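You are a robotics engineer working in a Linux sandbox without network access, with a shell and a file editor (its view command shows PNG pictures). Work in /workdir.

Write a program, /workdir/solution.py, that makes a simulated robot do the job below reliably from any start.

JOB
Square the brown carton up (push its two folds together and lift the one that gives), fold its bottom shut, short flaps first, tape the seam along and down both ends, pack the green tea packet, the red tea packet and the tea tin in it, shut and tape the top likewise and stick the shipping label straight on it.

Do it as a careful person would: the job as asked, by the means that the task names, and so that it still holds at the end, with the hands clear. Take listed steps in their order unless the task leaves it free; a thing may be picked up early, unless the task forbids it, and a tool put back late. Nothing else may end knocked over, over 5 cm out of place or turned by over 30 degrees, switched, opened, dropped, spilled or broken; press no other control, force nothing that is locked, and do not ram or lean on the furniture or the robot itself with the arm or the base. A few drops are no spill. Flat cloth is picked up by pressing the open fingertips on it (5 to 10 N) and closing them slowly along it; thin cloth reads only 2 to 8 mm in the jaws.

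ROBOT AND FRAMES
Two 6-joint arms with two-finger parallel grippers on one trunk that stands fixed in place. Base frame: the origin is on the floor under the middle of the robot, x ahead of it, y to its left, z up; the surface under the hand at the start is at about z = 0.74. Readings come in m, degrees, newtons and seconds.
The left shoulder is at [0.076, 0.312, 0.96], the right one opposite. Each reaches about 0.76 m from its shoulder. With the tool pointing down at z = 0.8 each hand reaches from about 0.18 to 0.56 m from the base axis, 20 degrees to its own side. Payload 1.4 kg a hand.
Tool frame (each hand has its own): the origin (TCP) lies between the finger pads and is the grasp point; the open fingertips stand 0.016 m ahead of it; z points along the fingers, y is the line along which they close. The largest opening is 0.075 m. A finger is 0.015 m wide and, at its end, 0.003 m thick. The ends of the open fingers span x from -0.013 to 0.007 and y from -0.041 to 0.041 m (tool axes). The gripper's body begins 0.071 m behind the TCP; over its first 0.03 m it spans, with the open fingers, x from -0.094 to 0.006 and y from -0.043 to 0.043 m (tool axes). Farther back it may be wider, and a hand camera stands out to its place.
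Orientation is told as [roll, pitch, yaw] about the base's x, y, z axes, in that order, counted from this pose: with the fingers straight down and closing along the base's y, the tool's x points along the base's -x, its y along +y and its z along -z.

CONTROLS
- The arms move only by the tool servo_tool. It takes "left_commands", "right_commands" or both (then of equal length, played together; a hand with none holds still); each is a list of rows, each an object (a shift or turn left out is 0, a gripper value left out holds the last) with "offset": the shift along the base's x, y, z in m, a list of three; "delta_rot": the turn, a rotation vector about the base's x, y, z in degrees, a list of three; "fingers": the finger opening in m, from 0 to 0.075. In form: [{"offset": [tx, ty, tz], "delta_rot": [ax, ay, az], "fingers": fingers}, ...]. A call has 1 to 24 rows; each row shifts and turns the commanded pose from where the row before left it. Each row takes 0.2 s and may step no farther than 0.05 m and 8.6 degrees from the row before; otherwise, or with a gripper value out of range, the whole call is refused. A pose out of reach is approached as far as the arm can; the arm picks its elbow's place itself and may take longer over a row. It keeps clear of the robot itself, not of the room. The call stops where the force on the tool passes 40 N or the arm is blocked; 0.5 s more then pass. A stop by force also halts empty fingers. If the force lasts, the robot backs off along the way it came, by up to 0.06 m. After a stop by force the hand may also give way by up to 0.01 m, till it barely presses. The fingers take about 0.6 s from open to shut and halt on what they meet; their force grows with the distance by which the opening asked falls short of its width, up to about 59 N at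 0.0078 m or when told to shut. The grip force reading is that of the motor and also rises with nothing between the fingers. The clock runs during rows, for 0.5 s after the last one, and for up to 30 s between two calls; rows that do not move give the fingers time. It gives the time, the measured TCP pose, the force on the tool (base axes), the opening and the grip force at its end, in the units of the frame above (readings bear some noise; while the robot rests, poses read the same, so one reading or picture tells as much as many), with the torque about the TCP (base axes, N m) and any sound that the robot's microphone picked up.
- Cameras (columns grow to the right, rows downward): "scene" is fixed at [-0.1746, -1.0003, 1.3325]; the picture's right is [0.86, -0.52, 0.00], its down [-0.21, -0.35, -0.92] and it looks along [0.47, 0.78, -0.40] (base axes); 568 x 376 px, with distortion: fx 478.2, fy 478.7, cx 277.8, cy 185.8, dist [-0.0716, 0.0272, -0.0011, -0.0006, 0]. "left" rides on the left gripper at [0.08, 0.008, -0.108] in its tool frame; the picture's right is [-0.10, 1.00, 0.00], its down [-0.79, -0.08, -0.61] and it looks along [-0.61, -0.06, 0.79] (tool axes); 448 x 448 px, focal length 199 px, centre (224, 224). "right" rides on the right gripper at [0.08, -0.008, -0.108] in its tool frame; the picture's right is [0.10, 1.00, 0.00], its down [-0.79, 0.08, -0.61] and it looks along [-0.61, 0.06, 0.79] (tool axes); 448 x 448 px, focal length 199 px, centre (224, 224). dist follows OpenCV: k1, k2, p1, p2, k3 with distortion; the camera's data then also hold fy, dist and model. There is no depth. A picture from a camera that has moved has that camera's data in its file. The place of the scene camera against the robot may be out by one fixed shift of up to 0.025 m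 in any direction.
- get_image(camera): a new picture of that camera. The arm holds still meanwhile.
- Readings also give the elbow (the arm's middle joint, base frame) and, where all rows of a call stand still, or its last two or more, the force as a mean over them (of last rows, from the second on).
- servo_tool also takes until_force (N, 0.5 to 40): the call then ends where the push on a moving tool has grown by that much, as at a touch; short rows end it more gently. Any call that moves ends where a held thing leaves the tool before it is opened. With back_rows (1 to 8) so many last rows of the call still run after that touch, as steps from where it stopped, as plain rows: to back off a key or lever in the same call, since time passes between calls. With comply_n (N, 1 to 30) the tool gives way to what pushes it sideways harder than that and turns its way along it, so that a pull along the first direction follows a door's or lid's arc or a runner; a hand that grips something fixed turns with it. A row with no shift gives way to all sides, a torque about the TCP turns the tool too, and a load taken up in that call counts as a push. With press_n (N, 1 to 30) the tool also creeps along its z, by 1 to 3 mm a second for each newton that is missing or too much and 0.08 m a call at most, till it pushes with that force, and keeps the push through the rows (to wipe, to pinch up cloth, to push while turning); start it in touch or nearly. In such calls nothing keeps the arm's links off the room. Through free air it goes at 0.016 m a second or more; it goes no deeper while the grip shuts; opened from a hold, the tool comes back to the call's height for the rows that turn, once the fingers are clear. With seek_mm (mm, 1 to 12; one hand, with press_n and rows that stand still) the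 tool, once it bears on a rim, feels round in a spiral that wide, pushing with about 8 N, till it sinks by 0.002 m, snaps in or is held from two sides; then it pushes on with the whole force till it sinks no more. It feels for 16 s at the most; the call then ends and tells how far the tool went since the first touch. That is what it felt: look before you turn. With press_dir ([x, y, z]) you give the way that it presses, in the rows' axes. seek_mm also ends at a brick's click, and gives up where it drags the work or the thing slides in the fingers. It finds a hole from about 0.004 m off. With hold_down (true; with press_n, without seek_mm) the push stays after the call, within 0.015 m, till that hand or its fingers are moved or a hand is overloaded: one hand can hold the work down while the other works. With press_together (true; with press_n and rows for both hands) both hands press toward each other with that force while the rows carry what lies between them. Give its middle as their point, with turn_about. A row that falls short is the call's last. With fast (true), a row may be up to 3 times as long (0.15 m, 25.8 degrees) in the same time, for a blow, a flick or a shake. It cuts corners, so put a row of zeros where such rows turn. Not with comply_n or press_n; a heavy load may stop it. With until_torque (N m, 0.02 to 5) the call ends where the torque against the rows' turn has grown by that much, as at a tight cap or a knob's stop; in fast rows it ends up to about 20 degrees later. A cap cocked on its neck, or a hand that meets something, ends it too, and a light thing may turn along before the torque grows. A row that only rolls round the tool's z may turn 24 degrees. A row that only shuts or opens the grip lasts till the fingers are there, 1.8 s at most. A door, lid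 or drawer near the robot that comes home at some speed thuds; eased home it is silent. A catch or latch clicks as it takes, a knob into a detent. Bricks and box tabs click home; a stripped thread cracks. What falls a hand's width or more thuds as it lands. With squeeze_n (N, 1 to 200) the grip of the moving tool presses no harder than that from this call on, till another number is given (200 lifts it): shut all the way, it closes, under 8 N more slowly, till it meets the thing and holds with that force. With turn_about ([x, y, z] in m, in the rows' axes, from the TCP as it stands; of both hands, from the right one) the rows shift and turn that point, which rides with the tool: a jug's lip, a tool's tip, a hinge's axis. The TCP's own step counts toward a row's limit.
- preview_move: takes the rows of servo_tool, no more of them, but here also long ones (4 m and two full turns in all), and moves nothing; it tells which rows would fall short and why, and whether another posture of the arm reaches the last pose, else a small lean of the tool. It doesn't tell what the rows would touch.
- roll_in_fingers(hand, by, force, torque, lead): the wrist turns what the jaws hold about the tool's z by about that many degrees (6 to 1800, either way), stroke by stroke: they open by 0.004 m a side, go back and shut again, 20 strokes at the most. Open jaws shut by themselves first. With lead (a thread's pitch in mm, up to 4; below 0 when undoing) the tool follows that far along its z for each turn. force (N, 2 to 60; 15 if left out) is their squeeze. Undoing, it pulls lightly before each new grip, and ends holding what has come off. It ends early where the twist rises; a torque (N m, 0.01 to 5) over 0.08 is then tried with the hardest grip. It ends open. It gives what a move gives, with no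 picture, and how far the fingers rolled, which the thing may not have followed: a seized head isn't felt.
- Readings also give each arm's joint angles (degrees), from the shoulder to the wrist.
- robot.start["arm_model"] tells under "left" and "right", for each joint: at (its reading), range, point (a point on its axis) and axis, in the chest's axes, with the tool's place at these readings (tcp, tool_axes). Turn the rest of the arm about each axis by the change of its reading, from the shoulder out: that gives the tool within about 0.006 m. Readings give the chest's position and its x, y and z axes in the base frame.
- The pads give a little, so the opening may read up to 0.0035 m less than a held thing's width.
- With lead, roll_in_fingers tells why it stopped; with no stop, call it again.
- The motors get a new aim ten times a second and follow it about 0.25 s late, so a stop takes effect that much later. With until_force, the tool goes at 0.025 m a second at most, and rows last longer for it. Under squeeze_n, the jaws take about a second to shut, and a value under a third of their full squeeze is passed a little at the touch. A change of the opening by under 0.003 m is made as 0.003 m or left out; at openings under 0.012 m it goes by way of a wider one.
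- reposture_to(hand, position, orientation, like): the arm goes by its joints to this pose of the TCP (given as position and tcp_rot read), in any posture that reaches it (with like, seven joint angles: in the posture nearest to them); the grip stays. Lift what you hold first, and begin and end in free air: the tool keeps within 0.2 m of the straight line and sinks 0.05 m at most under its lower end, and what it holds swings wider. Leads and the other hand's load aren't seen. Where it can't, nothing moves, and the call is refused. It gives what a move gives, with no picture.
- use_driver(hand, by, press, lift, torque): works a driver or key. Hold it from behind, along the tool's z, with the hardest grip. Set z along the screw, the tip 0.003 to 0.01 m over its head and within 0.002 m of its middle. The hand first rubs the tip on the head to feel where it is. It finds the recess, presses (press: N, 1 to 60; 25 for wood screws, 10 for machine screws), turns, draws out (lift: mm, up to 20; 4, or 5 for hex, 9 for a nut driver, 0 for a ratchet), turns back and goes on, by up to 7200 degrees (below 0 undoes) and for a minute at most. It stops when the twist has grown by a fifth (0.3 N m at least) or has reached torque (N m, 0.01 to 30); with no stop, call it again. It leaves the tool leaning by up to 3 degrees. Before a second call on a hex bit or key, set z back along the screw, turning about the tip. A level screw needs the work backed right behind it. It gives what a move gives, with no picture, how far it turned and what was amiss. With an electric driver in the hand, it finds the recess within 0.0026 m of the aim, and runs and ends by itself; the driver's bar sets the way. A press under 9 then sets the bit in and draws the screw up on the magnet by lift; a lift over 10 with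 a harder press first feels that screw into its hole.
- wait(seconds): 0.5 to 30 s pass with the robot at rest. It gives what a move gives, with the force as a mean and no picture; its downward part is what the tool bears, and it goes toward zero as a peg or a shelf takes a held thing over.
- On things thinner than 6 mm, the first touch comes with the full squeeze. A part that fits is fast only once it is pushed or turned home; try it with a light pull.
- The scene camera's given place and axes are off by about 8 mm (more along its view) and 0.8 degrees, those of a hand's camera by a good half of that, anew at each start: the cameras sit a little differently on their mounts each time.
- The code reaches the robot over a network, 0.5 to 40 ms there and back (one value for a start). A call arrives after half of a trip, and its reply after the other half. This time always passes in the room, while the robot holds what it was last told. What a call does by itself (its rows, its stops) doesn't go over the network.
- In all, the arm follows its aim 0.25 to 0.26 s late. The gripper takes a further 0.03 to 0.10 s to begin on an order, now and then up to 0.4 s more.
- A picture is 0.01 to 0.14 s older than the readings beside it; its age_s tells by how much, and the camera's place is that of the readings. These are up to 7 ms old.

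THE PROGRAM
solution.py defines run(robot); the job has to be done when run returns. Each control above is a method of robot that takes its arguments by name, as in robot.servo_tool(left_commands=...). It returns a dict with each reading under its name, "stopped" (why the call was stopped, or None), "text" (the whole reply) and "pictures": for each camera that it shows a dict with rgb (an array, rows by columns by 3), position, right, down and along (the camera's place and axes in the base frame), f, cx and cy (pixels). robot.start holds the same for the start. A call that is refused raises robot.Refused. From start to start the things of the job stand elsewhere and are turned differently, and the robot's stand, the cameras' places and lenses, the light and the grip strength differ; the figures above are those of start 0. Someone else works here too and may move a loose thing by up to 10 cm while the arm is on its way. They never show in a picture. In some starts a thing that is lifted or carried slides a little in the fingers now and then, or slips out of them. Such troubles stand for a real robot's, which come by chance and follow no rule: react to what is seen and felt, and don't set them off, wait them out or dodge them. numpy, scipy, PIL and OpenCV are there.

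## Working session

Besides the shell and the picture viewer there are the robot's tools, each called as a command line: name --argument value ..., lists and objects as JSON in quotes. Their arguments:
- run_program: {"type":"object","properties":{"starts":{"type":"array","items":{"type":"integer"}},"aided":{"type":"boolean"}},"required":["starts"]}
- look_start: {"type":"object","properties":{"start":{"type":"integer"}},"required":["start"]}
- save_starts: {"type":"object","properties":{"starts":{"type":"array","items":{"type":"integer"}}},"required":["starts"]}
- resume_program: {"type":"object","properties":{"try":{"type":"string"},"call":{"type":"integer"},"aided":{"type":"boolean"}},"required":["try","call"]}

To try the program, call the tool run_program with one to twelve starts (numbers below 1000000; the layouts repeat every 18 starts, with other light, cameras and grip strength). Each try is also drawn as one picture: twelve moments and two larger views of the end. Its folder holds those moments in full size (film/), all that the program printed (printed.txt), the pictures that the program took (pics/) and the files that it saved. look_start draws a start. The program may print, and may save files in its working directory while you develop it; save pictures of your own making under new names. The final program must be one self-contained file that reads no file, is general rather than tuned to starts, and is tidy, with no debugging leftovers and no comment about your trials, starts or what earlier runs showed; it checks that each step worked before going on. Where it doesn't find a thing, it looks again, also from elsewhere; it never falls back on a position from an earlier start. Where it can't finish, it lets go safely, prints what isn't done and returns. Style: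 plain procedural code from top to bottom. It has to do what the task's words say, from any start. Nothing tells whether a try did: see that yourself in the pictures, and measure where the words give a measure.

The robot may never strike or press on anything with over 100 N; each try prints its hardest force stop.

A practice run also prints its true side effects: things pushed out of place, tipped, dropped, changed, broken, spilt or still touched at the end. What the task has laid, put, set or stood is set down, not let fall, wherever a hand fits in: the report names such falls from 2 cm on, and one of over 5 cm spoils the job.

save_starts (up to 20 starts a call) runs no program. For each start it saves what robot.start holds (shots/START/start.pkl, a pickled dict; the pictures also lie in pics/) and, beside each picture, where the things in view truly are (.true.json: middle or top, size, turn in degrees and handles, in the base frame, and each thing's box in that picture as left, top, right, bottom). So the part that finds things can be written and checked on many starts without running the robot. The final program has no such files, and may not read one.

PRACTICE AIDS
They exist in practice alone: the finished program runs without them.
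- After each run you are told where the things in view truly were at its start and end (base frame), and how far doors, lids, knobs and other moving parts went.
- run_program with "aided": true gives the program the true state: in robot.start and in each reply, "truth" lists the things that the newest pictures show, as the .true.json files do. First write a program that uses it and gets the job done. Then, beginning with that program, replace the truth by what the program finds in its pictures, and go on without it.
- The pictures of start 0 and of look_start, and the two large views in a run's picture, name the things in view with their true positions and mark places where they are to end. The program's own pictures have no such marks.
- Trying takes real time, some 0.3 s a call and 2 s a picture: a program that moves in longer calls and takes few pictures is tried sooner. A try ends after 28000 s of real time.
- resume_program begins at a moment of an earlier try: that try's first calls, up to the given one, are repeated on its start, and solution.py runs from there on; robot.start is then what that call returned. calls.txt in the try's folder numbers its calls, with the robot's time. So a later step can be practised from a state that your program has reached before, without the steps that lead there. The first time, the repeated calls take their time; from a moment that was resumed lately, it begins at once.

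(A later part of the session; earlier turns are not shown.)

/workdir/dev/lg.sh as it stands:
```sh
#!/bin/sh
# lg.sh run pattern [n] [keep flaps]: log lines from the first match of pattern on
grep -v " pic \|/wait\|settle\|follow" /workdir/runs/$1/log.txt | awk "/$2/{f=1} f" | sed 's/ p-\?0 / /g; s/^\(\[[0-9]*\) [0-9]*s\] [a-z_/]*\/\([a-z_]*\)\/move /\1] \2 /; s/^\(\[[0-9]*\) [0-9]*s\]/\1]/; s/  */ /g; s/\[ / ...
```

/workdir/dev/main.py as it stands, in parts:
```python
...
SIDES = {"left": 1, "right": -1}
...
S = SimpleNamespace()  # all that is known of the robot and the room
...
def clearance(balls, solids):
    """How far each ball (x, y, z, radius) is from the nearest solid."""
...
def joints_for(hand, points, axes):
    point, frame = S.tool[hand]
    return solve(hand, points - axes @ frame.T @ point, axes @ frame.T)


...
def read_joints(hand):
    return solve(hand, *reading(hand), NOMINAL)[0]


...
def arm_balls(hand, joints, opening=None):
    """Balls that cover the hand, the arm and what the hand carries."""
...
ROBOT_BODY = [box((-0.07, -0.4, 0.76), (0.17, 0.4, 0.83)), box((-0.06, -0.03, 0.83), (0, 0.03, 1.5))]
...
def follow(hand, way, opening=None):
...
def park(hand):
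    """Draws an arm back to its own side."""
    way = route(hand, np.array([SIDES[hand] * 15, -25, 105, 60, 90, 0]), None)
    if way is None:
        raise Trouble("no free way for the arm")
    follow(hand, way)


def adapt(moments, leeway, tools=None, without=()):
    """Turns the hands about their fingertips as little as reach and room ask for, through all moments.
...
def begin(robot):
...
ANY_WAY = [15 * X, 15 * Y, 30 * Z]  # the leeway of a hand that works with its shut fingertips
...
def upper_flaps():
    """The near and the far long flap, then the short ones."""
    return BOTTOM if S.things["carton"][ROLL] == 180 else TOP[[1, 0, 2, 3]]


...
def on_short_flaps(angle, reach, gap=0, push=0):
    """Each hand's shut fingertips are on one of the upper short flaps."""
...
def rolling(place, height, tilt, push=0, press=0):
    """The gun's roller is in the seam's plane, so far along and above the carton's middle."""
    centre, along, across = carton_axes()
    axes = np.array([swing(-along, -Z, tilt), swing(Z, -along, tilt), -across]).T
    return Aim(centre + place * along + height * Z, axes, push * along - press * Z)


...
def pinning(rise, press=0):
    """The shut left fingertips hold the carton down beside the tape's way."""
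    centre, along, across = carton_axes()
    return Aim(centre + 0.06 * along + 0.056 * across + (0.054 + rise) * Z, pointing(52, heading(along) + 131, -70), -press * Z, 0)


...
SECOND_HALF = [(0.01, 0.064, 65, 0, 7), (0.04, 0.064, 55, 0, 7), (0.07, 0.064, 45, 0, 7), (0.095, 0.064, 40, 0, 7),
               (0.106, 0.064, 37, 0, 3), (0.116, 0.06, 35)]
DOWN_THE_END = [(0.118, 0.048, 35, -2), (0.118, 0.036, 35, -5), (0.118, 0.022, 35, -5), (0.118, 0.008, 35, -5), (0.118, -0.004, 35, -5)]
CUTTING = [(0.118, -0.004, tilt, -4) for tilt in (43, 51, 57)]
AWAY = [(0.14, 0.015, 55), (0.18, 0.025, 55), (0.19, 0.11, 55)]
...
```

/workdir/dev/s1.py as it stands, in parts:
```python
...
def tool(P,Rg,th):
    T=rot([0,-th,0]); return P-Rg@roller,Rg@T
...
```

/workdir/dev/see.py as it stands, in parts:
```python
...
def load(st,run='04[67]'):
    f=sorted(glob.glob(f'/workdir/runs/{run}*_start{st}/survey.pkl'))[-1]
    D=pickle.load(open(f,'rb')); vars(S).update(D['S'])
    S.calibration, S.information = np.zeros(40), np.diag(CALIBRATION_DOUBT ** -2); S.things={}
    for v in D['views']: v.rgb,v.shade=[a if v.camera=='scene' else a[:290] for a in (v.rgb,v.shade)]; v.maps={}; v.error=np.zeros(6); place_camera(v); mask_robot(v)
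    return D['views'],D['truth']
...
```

```bash
cd /workdir; cat src/3_vision.py
```

```text
# ---------------------------------------------------------------- pictures

def camera_pose(view, calibration):
    errors = calibration[SLOTS[view.camera]]
    if view.camera == "scene":
        return view.given[0] + errors[:3], turn(errors[3:]) @ view.given[1]
    _, tcp, axes = arm(view.camera, view.joints, errors)
    place, frame = S.mount[view.camera]
    return tcp + axes @ (place + errors[11:14]), axes @ turn(errors[14:]) @ frame


def place_camera(view):
    """Sets a picture's eye and axes from the calibration and the picture's own small error."""
    eye, axes = camera_pose(view, S.calibration)
    view.eye, view.axes = eye + view.error[:3], turn(view.error[3:]) @ axes


def camera_slopes(view):
    """How the camera's place and turn change with the calibration."""
    eye, axes = camera_pose(view, S.calibration)
    slopes = np.zeros((6, 40))
    for k in range(40)[SLOTS[view.camera]]:
        moved, turned = camera_pose(view, S.calibration + 1e-4 * np.eye(40)[k])
        slopes[:, k] = np.r_[moved - eye, turn_between(axes, turned)] / 1e-4
    return slopes


def project(view, points):
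    local = (points - view.eye) @ view.axes
    depth = np.maximum(local[..., 2], 0.01)
    x, y, lens = local[..., 0] / depth, local[..., 1] / depth, view.lens
    if lens.get("dist") is not None:
        k1, k2, p1, p2, k3 = lens["dist"]
        square = np.minimum(x * x + y * y, 2)
        scale = 1 + square * (k1 + square * (k2 + square * k3))
        x, y = (x * scale + 2 * p1 * x * y + p2 * (square + 2 * x * x), y * scale + p1 * (square + 2 * y * y) + 2 * p2 * x * y)
    return np.stack([lens["f"] * x + lens["cx"] - 0.5, lens.get("fy", lens["f"]) * y + lens["cy"] - 0.5], -1)


def pixel(image, places, *layer):
    x = np.clip(places[..., 0] + 0.5, 0, image.shape[1] - 1).astype(int)
    y = np.clip(places[..., 1] + 0.5, 0, image.shape[0] - 1).astype(int)
    return image[(y, x) + layer]


def mask_robot(view):
    """Marks the part of a picture that shows neither arm."""
    free = np.zeros(view.rgb.shape[:2], np.uint8)
    free[4:-4, 4:-4] = 1
    for hand, (joints, opening) in view.arms.items():
        if hand == view.camera:
            _, tcp, axes = arm(hand, joints)
            finger = np.array([(0.009, -0.002, 0.019), (0.009, 0.006, 0.019), (-0.011, -0.002, 0.019), (0.012, 0.026, -0.052),
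                               (0.012, 0.026, -0.07), (0.012, -0.002, -0.07), (-0.07, -0.002, -0.07)]) + opening / 2 * Y
            for side in (-1, 1):
                cv2.fillConvexPoly(free, cv2.convexHull(project(view, tcp + finger * [1, side, 1] @ axes.T).astype(np.int32)), 0)
            continue
        balls = arm_balls(hand, joints, opening)
        balls = np.vstack([balls[:len(hand_balls(0))], balls[-11:], [np.r_[FEET[hand] - k * Z, 0.05] for k in (-0.03, 0.02, 0.08)]])
        for ball, place in zip(balls, project(view, balls[:, :3])):
            depth = (ball[:3] - view.eye) @ view.axes[:, 2]
            if depth > 0.04:
                cv2.circle(free, (int(place[0]), int(place[1])), int(view.lens["f"] * (ball[3] + 0.006) / depth), 0, -1)
    view.free = free > 0


def make_view(camera, picture):
    rgb = picture["rgb"] if camera == "scene" else picture["rgb"][:290]
    shade = np.log(cv2.GaussianBlur(rgb.astype(np.float32), (0, 0), 0.7) + 12)
    grey = shade.mean(2, keepdims=True)
    axes = Rotation.from_matrix(np.array([picture[k] for k in ("right", "down", "along")]).T).as_matrix()
    view = SimpleNamespace(camera=camera, rgb=rgb, lens=picture, given=(np.array(picture["position"]), axes),
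                           shade=0.7 * grey + 2 * (shade - grey), error=np.zeros(6), maps={},
                           arms={hand: (read_joints(hand), S.reply[hand + "_finger_gap"]) for hand in SIDES})
    if camera != "scene":
        tcp, tool = reading(camera)
        place, frame = S.mount.setdefault(camera, (tool.T @ (view.given[0] - tcp), tool.T @ axes))
        view.joints = solve(camera, view.given[0] - axes @ frame.T @ place, axes @ frame.T, NOMINAL)[0]
    place_camera(view)
    mask_robot(view)
    return view


def snap(camera):
    return make_view(camera, S.robot.get_image(camera=camera)["pictures"][camera])


def ramp(value, low, high):
    return np.clip((value - low) / (high - low), 0, 1)


def colour_map(view, colour):
    """How well each pixel fits a colour, from 0 to 1."""
    if colour not in view.maps:
        hue, depth, light = cv2.split(cv2.cvtColor(cv2.blur(view.rgb.astype(np.float32) / 255, (3, 3)), cv2.COLOR_RGB2HSV))
        if colour == "black":
            fits = ramp(light, 0.45, 0.3) * ramp(depth, 0.6, 0.45)
        elif colour == "white":
            fits = ramp(light, 0.45, 0.65) * ramp(depth, 0.25, 0.15)
        else:
            middle, width, least = {"card": (32, 12, 0.3), "tape": (30, 12, 0.6), "yellow": (53, 10, 0.42),
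                                    "red": (0, 14, 0.35), "green": (130, 35, 0.3)}[colour]
            fits = ramp(np.abs(wrap(hue - middle)), width + 4, width - 4) * ramp(depth, least - 0.08, least + 0.08) * ramp(light, 0.1, 0.2)
        view.maps[colour] = fits.astype(np.float16)
    return view.maps[colour]


def edge_map(view, blur):
    """How near each pixel is to an edge, from 0 to 255, for eight directions of the edge."""
    if blur not in view.maps:
        across, down = (cv2.Sobel(view.shade, cv2.CV_32F, k, 1 - k, scale=0.25) for k in (1, 0))
        rise = [np.linalg.norm(swing(down, -across, 22.5 * k), axis=2).astype(np.float32) for k in range(8)]
        reach = np.ones((int(blur) // 2 * 2 + 1,) * 2, np.uint8)
        edges = [(255 * ramp(rise[k] - 2 * rise[k - 4], 0.03, 0.13)).astype(np.uint8) for k in range(8)]
        view.maps[blur] = np.dstack([cv2.GaussianBlur(cv2.dilate(edge, reach), (0, 0), blur / 2) for edge in edges])
    return view.maps[blur]


def normals(view, points, directions):
    places = project(view, points)
    return places, unit((project(view, points + 0.001 * directions) - places)[..., ::-1] * [-1, 1] + 1e-9)


def edge_steps(view, places, normal, reach):
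    """The picture's contrast along each normal, at every half pixel within reach."""
    steps = np.arange(-reach - 1, reach + 1.1, 0.5)
    line = places[:, None] + steps[:, None] * normal[:, None]
    shade = sum(cv2.remap(view.shade, (line + k * normal[:, None, ::-1] * [1, -1]).astype(np.float32), None,
                          cv2.INTER_LINEAR, borderMode=cv2.BORDER_REPLICATE) for k in (-1.5, 0, 1.5)) / 3
    return steps[2:-2], np.linalg.norm(shade[:, 4:] - shade[:, :-4], axis=2)


def match_edges(view, points, directions, reach):
    """The pixels from each point to the picture's edge, their weights, and pixels per m moved."""
    places, normal = normals(view, points, directions)
    steps, contrast = edge_steps(view, places, normal, reach + 1)
    before, middle, after = contrast[:, :-2], contrast[:, 1:-1], contrast[:, 2:]
    merit = (middle >= before) * (middle > after) * np.minimum(middle, 0.25) * np.exp(-1.4 * (steps[1:-1] / reach) ** 2)
    best = np.arange(len(points)), merit.argmax(1)
    miss = steps[1:-1][best[1]] + np.clip((after - before)[best] / ((2 * middle - before - after)[best] + 1e-9), -1, 1) / 4
    weight = ramp(middle[best], 0.04, 0.12) * (merit[best] > 0) / (1 + (miss / (0.35 * reach)) ** 2)
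    slopes = np.stack([((project(view, points + 1e-4 * axis) - places) * normal).sum(1) / 1e-4 for axis in EYE], 1)
    return miss, weight, slopes


def in_sight(view, points, solids):
    sight = pixel(view.free, project(view, points))
    sight[sight] = ~hidden(view.eye, points[sight], solids + ROBOT_BODY)
    return sight


# ---------------------------------------------------------------- finding things

def features(view, solids, blockers, most=120):
    """The edge points that a picture should show, and points inside the solids by colour."""
    points, directions = outline(solids)
    shown = np.flatnonzero(~hidden(view.eye, points, solids + blockers))
    shown = shown[::len(shown) // most + 1]
    patches = {}
    for s in solids:
        if s.colour:
            inner = s.centre + (rim(s.half, s.round)[:, :3] * 0.75) @ s.axes.T
            patches[s.colour] = np.vstack([patches.get(s.colour, inner[:0]), inner[~hidden(view.eye, inner, blockers + [b for b in solids if b.colour != s.colour])]])
    return points[shown], directions[shown], {colour: p[::len(p) * 3 // most + 1] for colour, p in patches.items() if len(p)}


def evidence(view, feature, pivot, moves, blur):
    """How well a picture bears each move (shift and turn about a pivot) of the features out."""
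    points, directions, patches = feature
    turns = np.swapaxes(turn(moves[:, 3:]), 1, 2).astype(np.float32)
    shifts = (pivot + moves[:, None, :3]).astype(np.float32)
    places, normal = normals(view, (points - pivot) @ turns + shifts, directions @ turns)
    direction = np.round(heading(normal) / 22.5 - 4).astype(int) % 8
    score = ((pixel(edge_map(view, blur), places, direction) / 255 - 0.25) * pixel(view.free, places)).sum(1) / max(len(points), 40)
    for colour, inner in patches.items():
        places = project(view, (inner - pivot) @ turns + shifts)
        score += ((pixel(colour_map(view, colour), places) - 0.45) * pixel(view.free, places)).sum(1) / max(len(inner), 15) / len(patches)
    return score


def anneal(score, moves, fine):
    """The best move: tries the given ones, then ever closer round the best of them."""
    random = np.random.default_rng(0)
    for blur, scale, keep in ((8, 4, 24), (6, 2, 12), (4, 1, 6), (2, 0.5, 3), (2, 0, 1)):
        scores = np.concatenate([score(part, blur) for part in np.array_split(moves, len(moves) // 500 + 1)])
        best = moves[np.argsort(-scores)[:keep]]
        moves = np.vstack([best, np.repeat(best, 12 + 120 // keep, 0) + scale * fine * random.normal(size=(keep * (12 + 120 // keep), 6))])
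    return best[0], scores.max()


def search(views, name, reach, twist):
    """Looks for a thing on the table, within a reach and a turn of where it is thought to be."""
    state = S.things[name]
    blockers = all_solids([name]) + ROBOT_BODY if np.max(reach) < 0.05 else []
    shown = [(view, features(view, solids_of(name), blockers)) for view in views]
    moves = np.random.default_rng(0).uniform(-1, 1, (int(300 + 12000 * np.max(reach)), 6)) * np.r_[reach * np.ones(2), 0, 0, 0, twist]
    moves[0] = 0
    move, score = anneal(lambda moves, blur: sum(evidence(view, feature, state[:3], moves, blur) for view, feature in shown),
                         moves, np.array([0.0025, 0.0025, 0, 0, 0, min(twist / 4, 2)]))
    state[:6] += move
    return score


def align(view, slack=0):
    """Turns and shifts a picture's camera till the known things fit; they may be off by `slack`."""
    view.error = np.zeros(6)
    place_camera(view)
    slopes = camera_slopes(view)
    spread = slopes @ np.linalg.inv(S.information) @ slopes.T + np.diag(PICTURE_DOUBT ** 2 + [slack ** 2, slack ** 2, 0, 0, 0, 0])
    shown = [features(view, solids_of(name), all_solids([name]), 70) for name in S.things]
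    moves = np.random.default_rng(0).multivariate_normal(np.zeros(6), spread, 1500)
    view.error = -anneal(lambda moves, blur: sum(evidence(view, feature, view.eye, moves, blur) for feature in shown),
                         moves, np.minimum(np.sqrt(np.diag(spread)) / 4, [0.0015] * 3 + [0.3] * 3))[0]
    place_camera(view)
    mask_robot(view)


PICTURE_DOUBT = np.array([0.0012] * 3 + [0.22] * 3)


def fit(views, doubts, reaches=(4, 3, 3, 2, 2), learn=False):
    """Fits things to the pictures' edges; `doubts` tells how far off each one's state may be.

    Gives for each thing the share of its edges that was found and how unsure its state stays.
    With `learn` the calibration keeps what the pictures tell about it."""
    free = [(name, k) for name, doubt in doubts.items() for k in np.flatnonzero(doubt)]
    first = 40 + len(free)
    size = first + 6 * len(views)
    calibration = S.calibration.copy()
    for view in views:
        eye, axes = camera_pose(view, calibration)
        view.error = np.r_[view.eye - eye, turn_between(axes, view.axes)]
    offset = np.r_[np.zeros(first), np.concatenate([view.error for view in views])]
    slopes = [camera_slopes(view) for view in views]
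    for reach in reaches:
        doubt = [[doubts[name][k] for name, k in free]]
        for view in views:
            stray = np.sqrt(1 + np.mean((view.error / PICTURE_DOUBT) ** 2) / 2)
            doubt.append(PICTURE_DOUBT * (0.1 if view.camera == "scene" else stray))
        normal = np.diag(np.r_[np.zeros(40), np.concatenate(doubt) ** -2.0])
        normal[:40, :40] = S.information
        pull = -normal @ offset
        solids, found = all_solids(), {}
        for view in views:
            place_camera(view)
        for name in doubts:
            points, directions = outline(solids_of(name))
            columns = [40 + i for i, (owner, _) in enumerate(free) if owner == name]
            motion = np.zeros((len(points), 3, len(columns)))
            for i, k in enumerate(np.flatnonzero(doubts[name])):
                nudged = S.things[name] + 1e-4 * np.eye(len(S.things[name]))[k]
                motion[:, :, i] = (outline(solids_of(name, nudged))[0] - points) / 1e-4
            weights = [np.zeros(5)]
            for i, view in enumerate(views):
                sight = in_sight(view, points, solids)
                if sight.any():
                    miss, weight, slope = match_edges(view, points[sight], directions[sight], reach)
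                    camera = -np.hstack([slope, np.radians(np.cross(points[sight] - view.eye, slope))])
                    rows = np.hstack([camera @ slopes[i], np.einsum("ni,nik->nk", slope, motion[sight]), camera])
                    used = np.r_[0:40, columns, first + 6 * i:first + 6 * i + 6].astype(int)
                    normal[np.ix_(used, used)] += rows.T @ (weight[:, None] * rows)
                    pull[used] += rows.T @ (weight * miss)
                    weights.append(weight)
            found[name] = np.concatenate(weights).mean()
        step = np.linalg.solve(normal, pull)
        offset += step
        S.calibration = calibration + offset[:40]
        for (name, k), change in zip(free, step[40:]):
            S.things[name][k] += change
        for view, error in zip(views, offset[first:].reshape(-1, 6)):
            view.error = error
    for view in views:
        place_camera(view)
    spread = np.linalg.inv(normal)
    unsure = {name: np.zeros(len(doubt)) for name, doubt in doubts.items()}
    for i, (name, k) in enumerate(free):
        unsure[name][k] = np.sqrt(spread[40 + i, 40 + i])
    if learn:
        S.information = np.linalg.inv(spread[:40, :40] + np.diag((0.02 * CALIBRATION_DOUBT) ** 2))
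    else:
        S.calibration = calibration
    return found, unsure


def calibrate_mount(hand, views):
    """Finds how a hand's camera sits from the edges of its own fingers."""
    lines = np.array([[(7, 2.6, 16), (8.5, 6.4, -12.1)], [(8.5, 6.4, -12.1), (9.8, 22.5, -53.5)], [(-7.2, 0, 13.3), (-33.1, 0, -24.4)]]) / 1000
    share = np.linspace(0.1, 0.9, 16)[:, None, None]
    finger = (lines[:, 0] + share * (lines[:, 1] - lines[:, 0])).reshape(-1, 3) + views[0].arms[hand][1] / 2 * Y
    points = np.vstack([finger, finger * [1, -1, 1]])
    directions = np.tile(unit(lines[:, 1] - lines[:, 0]), (32, 1)) * np.repeat([[1, 1, 1], [1, -1, 1]], 48, 0)
    slots = slice(SLOTS[hand].start + 11, SLOTS[hand].stop)
    errors, prior = np.zeros(6), np.diag(CALIBRATION_DOUBT[slots] ** -2)
    for reach in (40, 15, 4, 3, 2, 2):
        eye, axes = S.mount[hand][0] + errors[:3], turn(errors[3:]) @ S.mount[hand][1]
        views = [SimpleNamespace(shade=view.shade, lens=view.lens, eye=eye, axes=axes) for view in views]
        matches = [match_edges(view, points, directions, reach) for view in views]
        rows = -np.hstack([matches[0][2], np.radians(np.cross(points - eye, matches[0][2]))])
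        if reach > 4:
            contrast = np.mean([np.minimum(edge_steps(view, *normals(view, points, directions), reach)[1], 0.4) for view in views], 0)
            shifts = np.random.default_rng(0).normal(size=(6000, 3)) * reach * 0.00016
            steps = np.clip(2 * (shifts @ rows[:, :3].T + reach) + 0.5, 0, 4 * reach).astype(int)
            errors[:3] += shifts[cv2.blur(contrast, (9, 1))[np.arange(len(points)), steps].mean(1).argmax()]
        else:
            normal = prior + np.mean([rows.T @ (weight[:, None] * rows) for _, weight, _ in matches], 0)
            errors += np.linalg.solve(normal, np.mean([rows.T @ (weight * miss) for miss, weight, _ in matches], 0) - prior @ errors)
    S.calibration[slots] = errors
    S.information[slots, slots] = np.linalg.inv(np.linalg.inv(normal) + np.diag([0.0006 ** 2] * 3 + [0.2 ** 2] * 3))
```

```bash
cd /workdir; sh dev/lg.sh 058_start1 "\[318 " 44 1 | sed 's/\[\([-0-9na]* [-0-9na]*\) [-0-9na ]*|[-0-9na ]*\]/[\1]/; s/ h\[.*//; s/ r180//; s/ w87.5//; s/ g2[0-9]//'
```

```text
[318] ## look carton True 0.51 (422 -200 865) y122.7 w87.9 [51 52] TRUE (421 -195 866) r180 y123.3 [53 53 89 89|0 nan nan -0] cpu1
[318] ## grip tape gun [183. 28. 73.] (513 -367 959) r83 p62 y-63.2 TRUE (508 -342 1110) y-63.0 t87
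[319] tape_seam/move l e=[-2 -1 -4]/1 F=[3 -4 1] g75 (421 -195 866) y123.3 [53 53] (508 -342 1110) y-63.0 t87
[321] tape_seam/move l e=[0 -1 3]/1 F=[-1 1 2] g75 (421 -194 866) y123.4 [67 67] (508 -342 1110) y-63.0 t87
[322] tape_seam/move l e=[4 -6 8]/2 F=[1 1 9] g75 (421 -194 866) y123.4 [84 84] (508 -341 1110) y-63.0 t87
[323] tape_seam/move l e=[1 -1 3]/0 F=[2 -2 11] g75 (421 -194 866) y123.4 [90 90] (508 -341 1110) y-63.0 t87
[324] tape_seam/move r e=[-23 5 -11]/5 F=[5 -2 -2] (421 -194 866) y123.4 [90 90] (512 -357 999) y179.0 t87
[328] ## HEARD rip
[328] roll_tape r e=[2 0 2]/1 F=[5 -4 -3] (421 -194 866) y123.4 [90 90] (509 -334 1016) y-36.0 t91
[329] roll_tape r e=[1 4 1]/1 F=[4 -5 -2] (421 -194 866) y123.6 w87.4 [90 90] (509 -333 1016) y-33.0 t91
[330] ## HEARD rip
[330] roll_tape r e=[-2 8 4]/1 F=[3 -4 -5] (420 -193 868) p1 y123.7 w87.4 [90 90] (508 -333 1037) y-29.0 t91
[331] ## HEARD rip
[331] roll_tape r e=[-3 6 0]/0 F=[0 -4 -7] (420 -192 868) p1 y123.7 w87.4 [90 90] (507 -331 1054) y-43.0 t91
[332] roll_tape r e=[-2 6 -1]/1 F=[1 -1 -5] (421 -193 867) y123.7 w87.4 [90 90] (502 -322 1069) y-47.0 t91
[333] roll_tape r e=[-2 -8 -2]/3 F=[-4 2 -7] (421 -193 867) y123.7 w87.4 [90 90] (504 -332 1077) y-62.0 t90
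[334] roll_tape r e=[-2 -9 -7]/2 F=[4 -3 0] (421 -193 866) y123.6 [90 90] (495 -319 1074) y-61.0 t90
[335] ## HEARD rip
[335] roll_tape r e=[0 9 -5]/1 F=[2 -1 5] (421 -193 866) y123.6 [90 90] (473 -271 1080) y-49.0 t92
[336] ## HEARD rip
[336] roll_tape r e=[2 -1 -5]/1 F=[3 -1 4] (421 -193 866) y123.6 [90 90] (457 -252 1080) y-53.0 t91
[337] ## HEARD rip
[337] roll_tape r e=[0 2 -5]/0 F=[2 -1 2] (421 -193 866) y123.6 [90 90] (440 -226 1080) y-52.0 t91
[338] tape_seam/move l e=[-3 2 2]/1 F=[-1 0 -3] (421 -192 866) y123.9 [90 90] (440 -225 1080) y-52.0 t91
[340] tape_seam/move l e=[-3 1 0]/1 F=[4 -2 1] (421 -192 866) y123.9 [90 90] (439 -225 1080) y-52.0 t91
[344] tape_seam/move l e=[-3 1 -1]/1 F=[1 4 18] (418 -194 866) y123.7 [90 90] (439 -225 1080) y-52.0 t91
[345] ## HEARD rip
[345] roll_tape r e=[-5 16 -5]/3 F=[1 1 6] (418 -194 866) y123.7 [90 90] (405 -167 1081) y-51.0 t92
[346] ## HEARD rip
[346] roll_tape r e=[2 0 -5]/1 F=[0 0 6] (418 -194 866) y123.8 [90 90] (379 -128 1076) y-55.0 t91
[347] ## HEARD rip
[347] roll_tape r e=[1 -1 -4]/0 F=[0 -1 6] (418 -194 866) y123.8 [90 90] (348 -85 1067) y-55.0 t91
[348] ## HEARD rip
[348] roll_tape r e=[0 -1 -3]/0 F=[1 -3 3] (418 -194 866) y123.8 [90 90] (327 -53 1061) y-56.0 t91
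[349] roll_tape r e=[0 1 -2]/0 F=[0 -3 0] (418 -194 866) y123.8 [90 90] (318 -35 1057) y-56.0 t91
[350] roll_tape r e=[-3 11 -8]/2 F=[0 -2 -4] (418 -194 866) y123.8 [90 90] (308 -17 1045) y-55.0 t91
[351] ## HEARD rip
[351] roll_tape r e=[1 -2 -5]/0 F=[-1 2 -2] (418 -194 866) y123.9 [90 90] (308 -20 1034) y-55.0 t91
[352] roll_tape r e=[4 -5 2]/1 F=[-3 3 -2] (419 -197 866) y124.2 [90 90] (311 -22 1028) y-55.0 t91
[353] ## HEARD rip
[353] roll_tape r e=[5 -8 6]/1 F=[-4 3 -2] (422 -199 866) y125.2 [90 90] (312 -25 1018) y-55.0 t91
[354] roll_tape r e=[5 -8 -1]/0 F=[-4 4 -3] (422 -199 866) y125.2 [90 90] (313 -27 998) y-55.0 t91
[355] roll_tape r e=[5 -8 -1]/0 F=[-3 3 -1] (422 -199 866) y125.2 [90 90] (313 -27 987) y-55.0 t91
[356] roll_tape r e=[4 -8 1]/0 F=[-2 5 -5] (422 -199 866) y125.2 [90 90] (321 -43 999) y-55.0 t91
```

```bash
cd /workdir; sh dev/lg.sh 058_start1 "\[807 " 60 1 | sed 's/\[[-0-9na ]*|\([-0-9na]* [-0-9na]*\) [-0-9na ]*\]/[\1]/; s/ h\[.*//; s/ r-\?0//; s/ w87.5//; s/ g2[0-9]//' | grep -v "HEARD rip" | tail -28 | head -20; sh dev/lg.sh 058_start1 "step 13" 10 1
```

```text
[836] roll_tape r e=[-2 5 -6]/1 F=[-1 0 6] (411 -182 792) y120.6 [90 90] (377 -124 1001) y-54.0 t91
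[837] roll_tape r e=[-2 0 -6]/1 F=[0 -2 1] (411 -182 792) y120.6 [90 90] (349 -83 992) y-55.0 t91
[838] roll_tape r e=[0 -1 -6]/0 F=[0 -4 2] (411 -182 792) y120.6 [90 90] (331 -52 984) y-56.0 t91
[839] roll_tape r e=[-1 2 -4]/0 F=[0 -4 0] (411 -182 792) y120.6 [90 90] (321 -33 981) y-55.0 t91
[840] roll_tape r e=[2 -5 0]/1 F=[0 -4 -2] (411 -182 792) y120.6 [90 90] (315 -24 976) y-56.0 t91
[841] roll_tape r e=[2 -16 11]/3 F=[0 0 1] (411 -182 792) y120.6 [90 90] (314 -28 972) y-57.0 t90
[842] roll_tape r e=[8 -43 23]/7 F=[-1 -4 -1] (411 -183 792) y120.6 [90 90] (319 -47 966) y-58.0 t89
[843] roll_tape r e=[16 -79 35]/12 F=[-2 1 6] (411 -183 792) y120.6 [90 90] (328 -74 958) y-61.0 t86
[844] roll_tape r e=[21 -86 44]/11 F=[-2 0 9] (411 -183 792) y120.6 [90 90] (336 -83 957) y-62.0 t88
[845] roll_tape r e=[23 -92 54]/13 F=[0 2 12] (411 -183 792) y120.6 [90 90] (336 -85 952) y-62.0 t88
[846] roll_tape r e=[28 -97 52]/13 F=[-1 3 11] (411 -183 792) y120.7 [90 90] (345 -106 966) y-62.0 t90
[847] roll_tape r e=[37 -101 51]/14 F=[-2 2 16] (411 -183 792) y120.7 [90 90] (358 -127 977) y-62.0 t90
[848] roll_tape r e=[46 -97 50]/14 F=[0 1 17] (411 -183 792) y120.7 [90 90] (368 -141 986) y-61.0 t91
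[849] ## HEARD snap, rip, rip
[849] tape_seam/move r e=[41 -38 26]/5 F=[2 -3 13] (410 -183 792) y120.6 [90 90] (338 -54 996) y-56.0 t92
[850] tape_seam/move l e=[0 -1 0]/1 F=[5 -2 -2] (410 -183 792) y120.6 [90 90] (338 -54 997) y-56.0 t92
[851] withdraw l e=[1 1 -1]/1 F=[2 -1 -1] (410 -183 792) y120.6 [90 90] (338 -54 997) y-56.0 t92
[853] tape_seam/move r e=[0 11 -21]/12 F=[1 0 -6] (410 -183 792) y120.6 [90 90] (311 -16 1032) y-55.0 t92
[854] (410 -183 792) y120.6 [90 90] (310 -19 1031) y-57.0 t91
[854] ## === step 16 put the tape gun down
[642] ## === step 13 fold the short top flaps
[648] ## look carton True 0.50 (432 -256 792) r0 y96.7 w87.7 [90 90 90 90|0 0 0 0] TRUE (432 -254 792) r0 y97.4 w87.5 [nan 90 nan nan|-1 -0 -1 -1] cpu1
[649] fold l e=[-2 18 36]/5 F=[-4 5 -2] r e=[-2 5 -2]/1 F=[4 -2 0] (432 -254 792) r0 y97.4 w87.5 [nan 90 nan nan|-1 -0 -1 -1]
[653] fold l e=[-11 13 -6]/4 F=[-5 6 0] r e=[-2 1 0]/1 F=[3 -2 1] (432 -254 792) r-0 y97.4 w87.5 [nan 90 nan nan|-1 -0 -1 3]
[654] fold l e=[-13 12 -9]/4 F=[-4 8 1] r e=[3 0 -1]/1 F=[4 -5 0] (432 -248 792) r0 y97.3 w87.5 [nan 90 nan nan|-1 -0 9 10]
[655] fold l e=[-15 24 -16]/7 F=[-6 11 0] r e=[3 -1 0]/1 F=[4 -6 1] (432 -248 792) r0 y97.3 w87.5 [nan 90 nan nan|-1 -0 14 23]
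[656] fold l e=[-5 18 21]/5 F=[5 -6 2] r e=[-1 1 0]/1 F=[-4 2 -1] (432 -248 792) r0 y97.3 w87.5 [nan 90 nan nan|-1 -0 1 8]
[657] withdraw l e=[-2 15 23]/4 F=[3 -4 1] r e=[1 0 0]/1 F=[-4 2 0] (432 -248 792) r0 y97.3 w87.5 [nan 90 nan nan|-1 -0 1 8]
[661] ## look carton True 0.48 (431 -250 792) r0 y96.5 w87.7 [90 90 90 90|0 0 1 8] TRUE (432 -248 792) r0 y97.3 w87.5 [nan 90 nan nan|-1 -0 1 8] cpu1
[661] ## PRINT Could not fold the short top flaps: a flap stands up again.
```

```bash
cd /workdir; wc -l runs/058_start1/calls.txt; grep -n "^ *\(649\|653\|842\|843\)\b" runs/058_start1/calls.txt | cut -c1-400; head -3 runs/058_start1/calls.txt | cut -c1-300; grep -c . runs/058_start1/printed.txt; ls runs/058_start1/film
```

```text
954 runs/058_start1/calls.txt
649:649 966.2 s servo_tool
653:653 969.6 s servo_tool
842:842 1227.8 s servo_tool
843:843 1228.8 s servo_tool
1 0.1 s get_image
2 0.1 s get_image
3 3.3 s servo_tool
5
00_407s.png
01_508s.png
02_659s.png
03_760s.png
04_864s.png
05_975s.png
06_1064s.png
07_1140s.png
08_1252s.png
09_1293s.png
10_1314s.png
11_1328s.png
```

```bash
cd /workdir; cat > /tmp/a.py <<'E'
import sys,pickle; sys.path.insert(0,'/workdir/dev')
import main as M
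from main import *
np.set_printoptions(precision=1,suppress=True,linewidth=200)
def gaps(jl,jr,ol=0,orr=0.021):
    a,b=arm_balls('left',jl,ol),arm_balls('right',jr,orr)
    ap=np.linalg.norm(a[:,None,:3]-b[None,:,:3],axis=-1)-a[:,None,3]-b[None,:,3]
    i,j=np.unravel_index(ap.argmin(),ap.shape)
    return 'gap %.0f L%d/%d R%d/%d'%(ap.min()*1000,i,len(a),j,len(b)), 'body L%.0f R%.0f'%(1000*clearance(a[:-11],ROBOT_BODY).min(),1000*clearance(b[:-11],ROBOT_BODY).min())
for n in (318,807):
    D=pickle.load(open(f'runs/058_start1/look_{n}.pkl','rb')); vars(S).update(D['S'])
    S.things['carton'][upper_flaps()]=90
    c,t=adapt([dict(left=pinning(0.05))] + [dict(left=pinning(0), right=rolling(*stage)) for stage in SECOND_HALF[::2] + CUTTING],{"left": ANY_WAY, "right": []})
    S.tool['left']=t['left']; jl=joints_for('left',*pinning(0)[:2])[0]; print(n,c,jl)
    for st in SECOND_HALF[3:]+DOWN_THE_END[::2]+CUTTING[-1:]+AWAY:
        jr,sp=joints_for('right',*rolling(*st)[:2]); print(st,jr,'%.0f'%sp,*gaps(jl,jr))
D=pickle.load(open(f'runs/058_start1/look_648.pkl','rb')); vars(S).update(D['S'])
for st in [(0, 0.075, 0.05), (0, 0.058, 0.015),(16,0.056),(64,0.056),(128,0.056)]:
    m=on_short_flaps(*st); j={h:joints_for(h,*m[h][:2]) for h in SIDES}; print(j['left'],j['right'][0],*gaps(j['left'][0],j['right'][0],0,0))
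E
python /tmp/a.py; python -c "
import pickle;d=pickle.load(open('/workdir/shots/0/start.pkl','rb'));print([(j['range']) for j in d['arm_model']['right']['joints']] if 'joints' in d['arm_model']['right'] else d['arm_model']['right'])"
```

```text
318 0.297945711921539 [-32.6  54.2  53.7  42.5  42.2 -19.7]
(0.095, 0.064, 40, 0, 7) [ 73.9  -8.7 121.9   0.5  32.5 -32. ] 30 gap 37 L2/33 R61/75 body L226 R95
(0.106, 0.064, 37, 0, 3) [ 77.   -4.9 120.8  -1.2  28.7 -33.2] 27 gap 26 L26/33 R22/75 body L226 R83
(0.116, 0.06, 35) [ 79.2  -1.5 120.1  -2.9  26.1 -33.8] 24 gap 17 L26/33 R22/75 body L226 R74
(0.118, 0.048, 35, -2) [ 79.4  -0.4 121.8  -5.5  25.9 -33.6] 24 gap 17 L26/33 R22/75 body L226 R73
(0.118, 0.022, 35, -5) [ 79.5   1.7 125.9 -11.8  25.9 -33.5] 24 gap 27 L26/33 R22/75 body L226 R73
(0.118, -0.004, 35, -5) [ 79.5   4.6 129.6 -18.2  25.9 -33.5] 24 gap 37 L21/33 R40/75 body L226 R73
(0.118, -0.004, 57, -4) [ 65.9 -14.5 130.9  -2.5  45.5 -18.4] 44 gap 35 L2/33 R36/75 body L226 R127
(0.14, 0.015, 55) [ 71.2 -10.9 124.2   2.5  40.  -17.2] 38 gap 38 L21/33 R41/75 body L226 R106
(0.18, 0.025, 55) [ 77.   -5.  116.    8.3  34.9 -12.8] 33 gap 29 L26/33 R22/75 body L226 R84
(0.19, 0.11, 55) [ 78.3  -2.6  94.1  28.6  33.9 -11.8] 32 gap 43 L21/33 R61/75 body L226 R79
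807 0.23942494925111762 [-31.6  65.7  49.7  41.4  36.1 -14.3]
(0.095, 0.064, 40, 0, 7) [ 74.2  -1.7 132.4 -15.   31.5 -30.3] 30 gap 36 L26/33 R22/75 body L210 R96
(0.106, 0.064, 37, 0, 3) [ 77.2   2.7 130.3 -16.2  27.8 -31.4] 26 gap 28 L26/33 R22/75 body L210 R84
(0.116, 0.06, 35) [ 79.3   6.7 128.7 -17.6  25.3 -31.8] 23 gap 26 L25/33 R22/75 body L210 R75
(0.118, 0.048, 35, -2) [ 79.6   8.5 129.7 -20.2  25.  -31.6] 23 gap 31 L25/33 R22/75 body L210 R74
(0.118, 0.022, 35, -5) [ 79.6  12.4 132.3 -26.7  25.  -31.5] 23 gap 42 L26/33 R27/75 body L210 R74
(0.118, -0.004, 35, -5) [ 79.6  17.  134.4 -33.3  25.  -31.5] 23 gap 52 L21/33 R40/75 body L210 R60
(0.118, -0.004, 57, -4) [ 66.3  -6.2 141.3 -19.7  44.6 -17.1] 34 gap 37 L2/33 R36/75 body L210 R99
(0.14, 0.015, 55) [ 71.5  -3.9 134.8 -13.4  39.3 -15.8] 37 gap 44 L26/33 R22/75 body L210 R107
(0.18, 0.025, 55) [ 77.1   1.  126.6  -6.5  34.4 -11.2] 32 gap 27 L26/33 R22/75 body L210 R85
(0.19, 0.11, 55) [ 78.3  -2.  109.3  14.7  33.4 -10.1] 31 gap 48 L26/33 R23/75 body L210 R80
(array([-46.2,  34.5,  76.7,  35.8,  83.3,  15.7]), np.float64(51.70356113111946)) [ -25.1   31.5   77.7   76.1  121.9 -108. ] gap 259 L10/33 R11/33 body L212 R281
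(array([-48.7,  42. ,  68.1,  36.6,  84.8,  13.7]), np.float64(43.0561242153465)) [ -20.7   27.2   88.    67.   122.3 -102.6] gap 189 L10/33 R11/33 body L205 R264
(array([-50.7,  49.5,  55.7,  41.4,  86. ,  12.1]), np.float64(30.673129068577715)) [-16.4  23.7  93.8  61.8 122.4 -97.5] gap 128 L10/33 R11/33 body L206 R259
(array([-52.8,  61.8,  38.6,  45.9,  87.3,  10.3]), np.float64(13.630193992530828)) [-10.9  21.6 103.   50.8 122.3 -90.7] gap 54 L10/33 R11/33 body L197 R240
(array([-52.8,  62.5,  50.8,  33. ,  87.3,  10.3]), np.float64(25.817479828796728)) [-11.1  27.6 109.4  38.7 122.3 -91. ] gap 57 L10/33 R11/33 body L179 R219
{'at': [32.21, 17.68, 0.0, 87.51, 74.44, 90.09, 31.64], 'range': [[-148.0, 173.0], [-88.0, 118.0], [0.0, 0.0], [2.0, 175.0], [-88.0, 88.0], [2.0, 178.0], [-118.0, 118.0]], 'point': [[0.06, -0.3, -0.0409], [0.0769, -0.2893, 0.0], [0.0769, -0.2893, 0.0], [0.1448, -0.2466, 0.2515], [0.3581, -0.1122, 0.2452], [0.3919, -0.0909, 0.1715], [0.3588, -0.1119, 0.1359]], 'axis': [[0.0, 0.0, 1.0], [-0.533, 0.8461, 0.0], [0.0, 0.0, 0.0], [-0.533, 0.8461, 0.0], [-0.533, 0.8461, 0.0], [-0.8461, -0.533, -0.0064], [0.0063, 0.002, -1.0]], 'slides': [False, False, False, False, False, False, False], 'tcp': [0.3156, -0.112, 0.0047], 'tool_axes': [[-0.9999, -0.0099, -0.0063], [-0.0099, 1.0, 0.002], [0.0063, 0.002, -1.0]]}
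```

```bash
cd /workdir; cp solution.py dev/wrapper.py; cat > solution.py <<'E'
import sys; sys.path.insert(0,'/workdir/dev')
import main as M
from main import *
np.set_printoptions(precision=1,suppress=True,linewidth=200)
def go(hand,j,n=None,f=None):
    j=np.array(j,float); follow(hand,np.linspace(read_joints(hand),j,10),0.02)
    e=read_joints(hand)-j
    print(hand,j,'err',e,file=F); t=S.reply['text']
    print('   ',t[:260].replace('\n',' | ') if np.abs(e).max()>2.5 else '',file=F)
def run(robot):
    global F
    F=open('out.txt','w',buffering=1)
    begin(robot); S.unknown=[]; S.far=0.7
    park('left'); park('right')
    seq=[[ 74.2,-1.7,132.4,-15.,31.5,-30.3],[ 79.3,6.7,128.7,-17.6,25.3,-31.8],[ 79.6,8.5,129.7,-20.2,25.,-31.6],[ 79.6,12.4,132.3,-26.7,25.,-31.5],[ 79.6,17.,134.4,-33.3,25.,-31.5]]
    go('right',[50,-20,125,20,55,-20])
    for j in seq: go('right',j)
    go('right',[50,-20,125,20,55,-20])
    go('left',[-31.6,45,49.7,41.4,36.1,-14.3]); go('left',[-31.6,65.7,49.7,41.4,36.1,-14.3])
    for j in seq: go('right',j)
    print(S.reply['text'],file=F)
E
```

```text
(no output)
```

run_program --starts '[1]'

```text
start 1: the program ran to its end; ended at 32 s after 16 calls; force stops 0; side effects: none; picture: runs/059_start1/film.png
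truly, at the start (base frame, m): brown carton middle [0.429, -0.195, 0.742], turned -76.0 degrees; tea packet middle [0.346, 0.146, 0.768], turned -90.0 degrees; brown carton inside top [0.386, -0.206, 0.818], turned -76.0 degrees; tea packet middle [0.346, -0.016, 0.768], turned -90.0 degrees; tea tin middle [0.346, 0.065, 0.768], turned -90.0 degrees; shipping label middle [0.516, 0.065, 0.823], turned -90.0 degrees; parts board middle [0.446, 0.065, 0.744], turned -90.0 degrees; brown carton left bottom flap middle [0.339, -0.187, 0.748], turned to 0.0 degrees (shut 90.0, open 0.0); brown carton front bottom flap middle [0.343, -0.217, 0.742], turned to 0.1 degrees (shut 90.0, open 0.0); label feeder middle [0.542, 0.065, 0.785], turned -90.0 degrees; brown carton left wall middle [0.421, -0.166, 0.748], turned to 2.0 degrees (shut 90.0, open 0.0); tea towel middle [0.429, 0.296, 0.768], its own corners [[0.437, 0.395, 0.749], [0.537, 0.352, 0.745], [0.493, 0.296, 0.775], [0.313, 0.304, 0.745]], 17% lying open; washing tub middle [0.446, 0.315, 0.77], turned -90.0 degrees; brown carton back bottom flap middle [0.38, -0.362, 0.751], turned to 0.0 degrees (shut 90.0, open 0.0); brown carton left top flap middle [0.504, -0.145, 0.748], turned to 0.0 degrees (shut 90.0, open 0.0); brown carton front top flap middle [0.515, -0.173, 0.742], turned to 0.1 degrees (shut 90.0, open 0.0)
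truly, at the end (base frame, m): brown carton middle [0.429, -0.195, 0.742], turned -76.0 degrees; tea packet middle [0.346, 0.146, 0.768], turned -90.0 degrees; brown carton inside top [0.386, -0.206, 0.818], turned -76.0 degrees; tea packet middle [0.346, -0.016, 0.768], turned -90.0 degrees; tea tin middle [0.346, 0.065, 0.768], turned -90.0 degrees; shipping label middle [0.516, 0.065, 0.823], turned -90.0 degrees; brown carton left wall middle [0.421, -0.166, 0.748], turned to 2.0 degrees (shut 90.0, open 0.0); brown carton left top flap middle [0.504, -0.145, 0.748], turned to 0.0 degrees (shut 90.0, open 0.0); brown carton front top flap middle [0.515, -0.173, 0.742], turned to 0.1 degrees (shut 90.0, open 0.0); brown carton left bottom flap middle [0.339, -0.187, 0.748], turned to 0.0 degrees (shut 90.0, open 0.0); brown carton front bottom flap middle [0.343, -0.217, 0.742], turned to 0.1 degrees (shut 90.0, open 0.0); parts board middle [0.446, 0.065, 0.744], turned -90.0 degrees; label feeder middle [0.542, 0.065, 0.785], turned -90.0 degrees; brown carton back wall middle [0.466, -0.34, 0.751], turned to 178.0 degrees (shut 90.0, open 0.0); brown carton back top flap middle [0.552, -0.318, 0.751], turned to 0.0 degrees (shut 90.0, open 0.0); brown carton back bottom flap middle [0.38, -0.362, 0.751], turned to 0.0 degrees (shut 90.0, open 0.0)
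truly, parts that move: brown carton left bottom flap turns from 90 (shut) to 0 (open) degrees: 0 at the start, 0 to 0 on the way, 0 at the end; brown carton front bottom flap turns from 90 (shut) to 0 (open) degrees: 0.1 at the start, 0.1 to 0.1 on the way, 0.1 at the end; brown carton left wall turns from 90 (shut) to 0 (open) degrees: 2 at the start, 2 to 2 on the way, 2 at the end; brown carton back bottom flap turns from 90 (shut) to 0 (open) degrees: 0 at the start, 0 to 0 on the way, 0 at the end; brown carton left top flap turns from 90 (shut) to 0 (open) degrees: 0 at the start, 0 to 0 on the way, 0 at the end; brown carton front top flap turns from 90 (shut) to 0 (open) degrees: 0.1 at the start, 0.1 to 0.1 on the way, 0.1 at the end; brown carton back wall turns from 90 (shut) to 0 (open) degrees: 178 at the start, 178 to 178 on the way, 178 at the end; brown carton right bottom flap turns from 90 (shut) to 0 (open) degrees: -0 at the start, -0 to -0 on the way, -0 at the end
```

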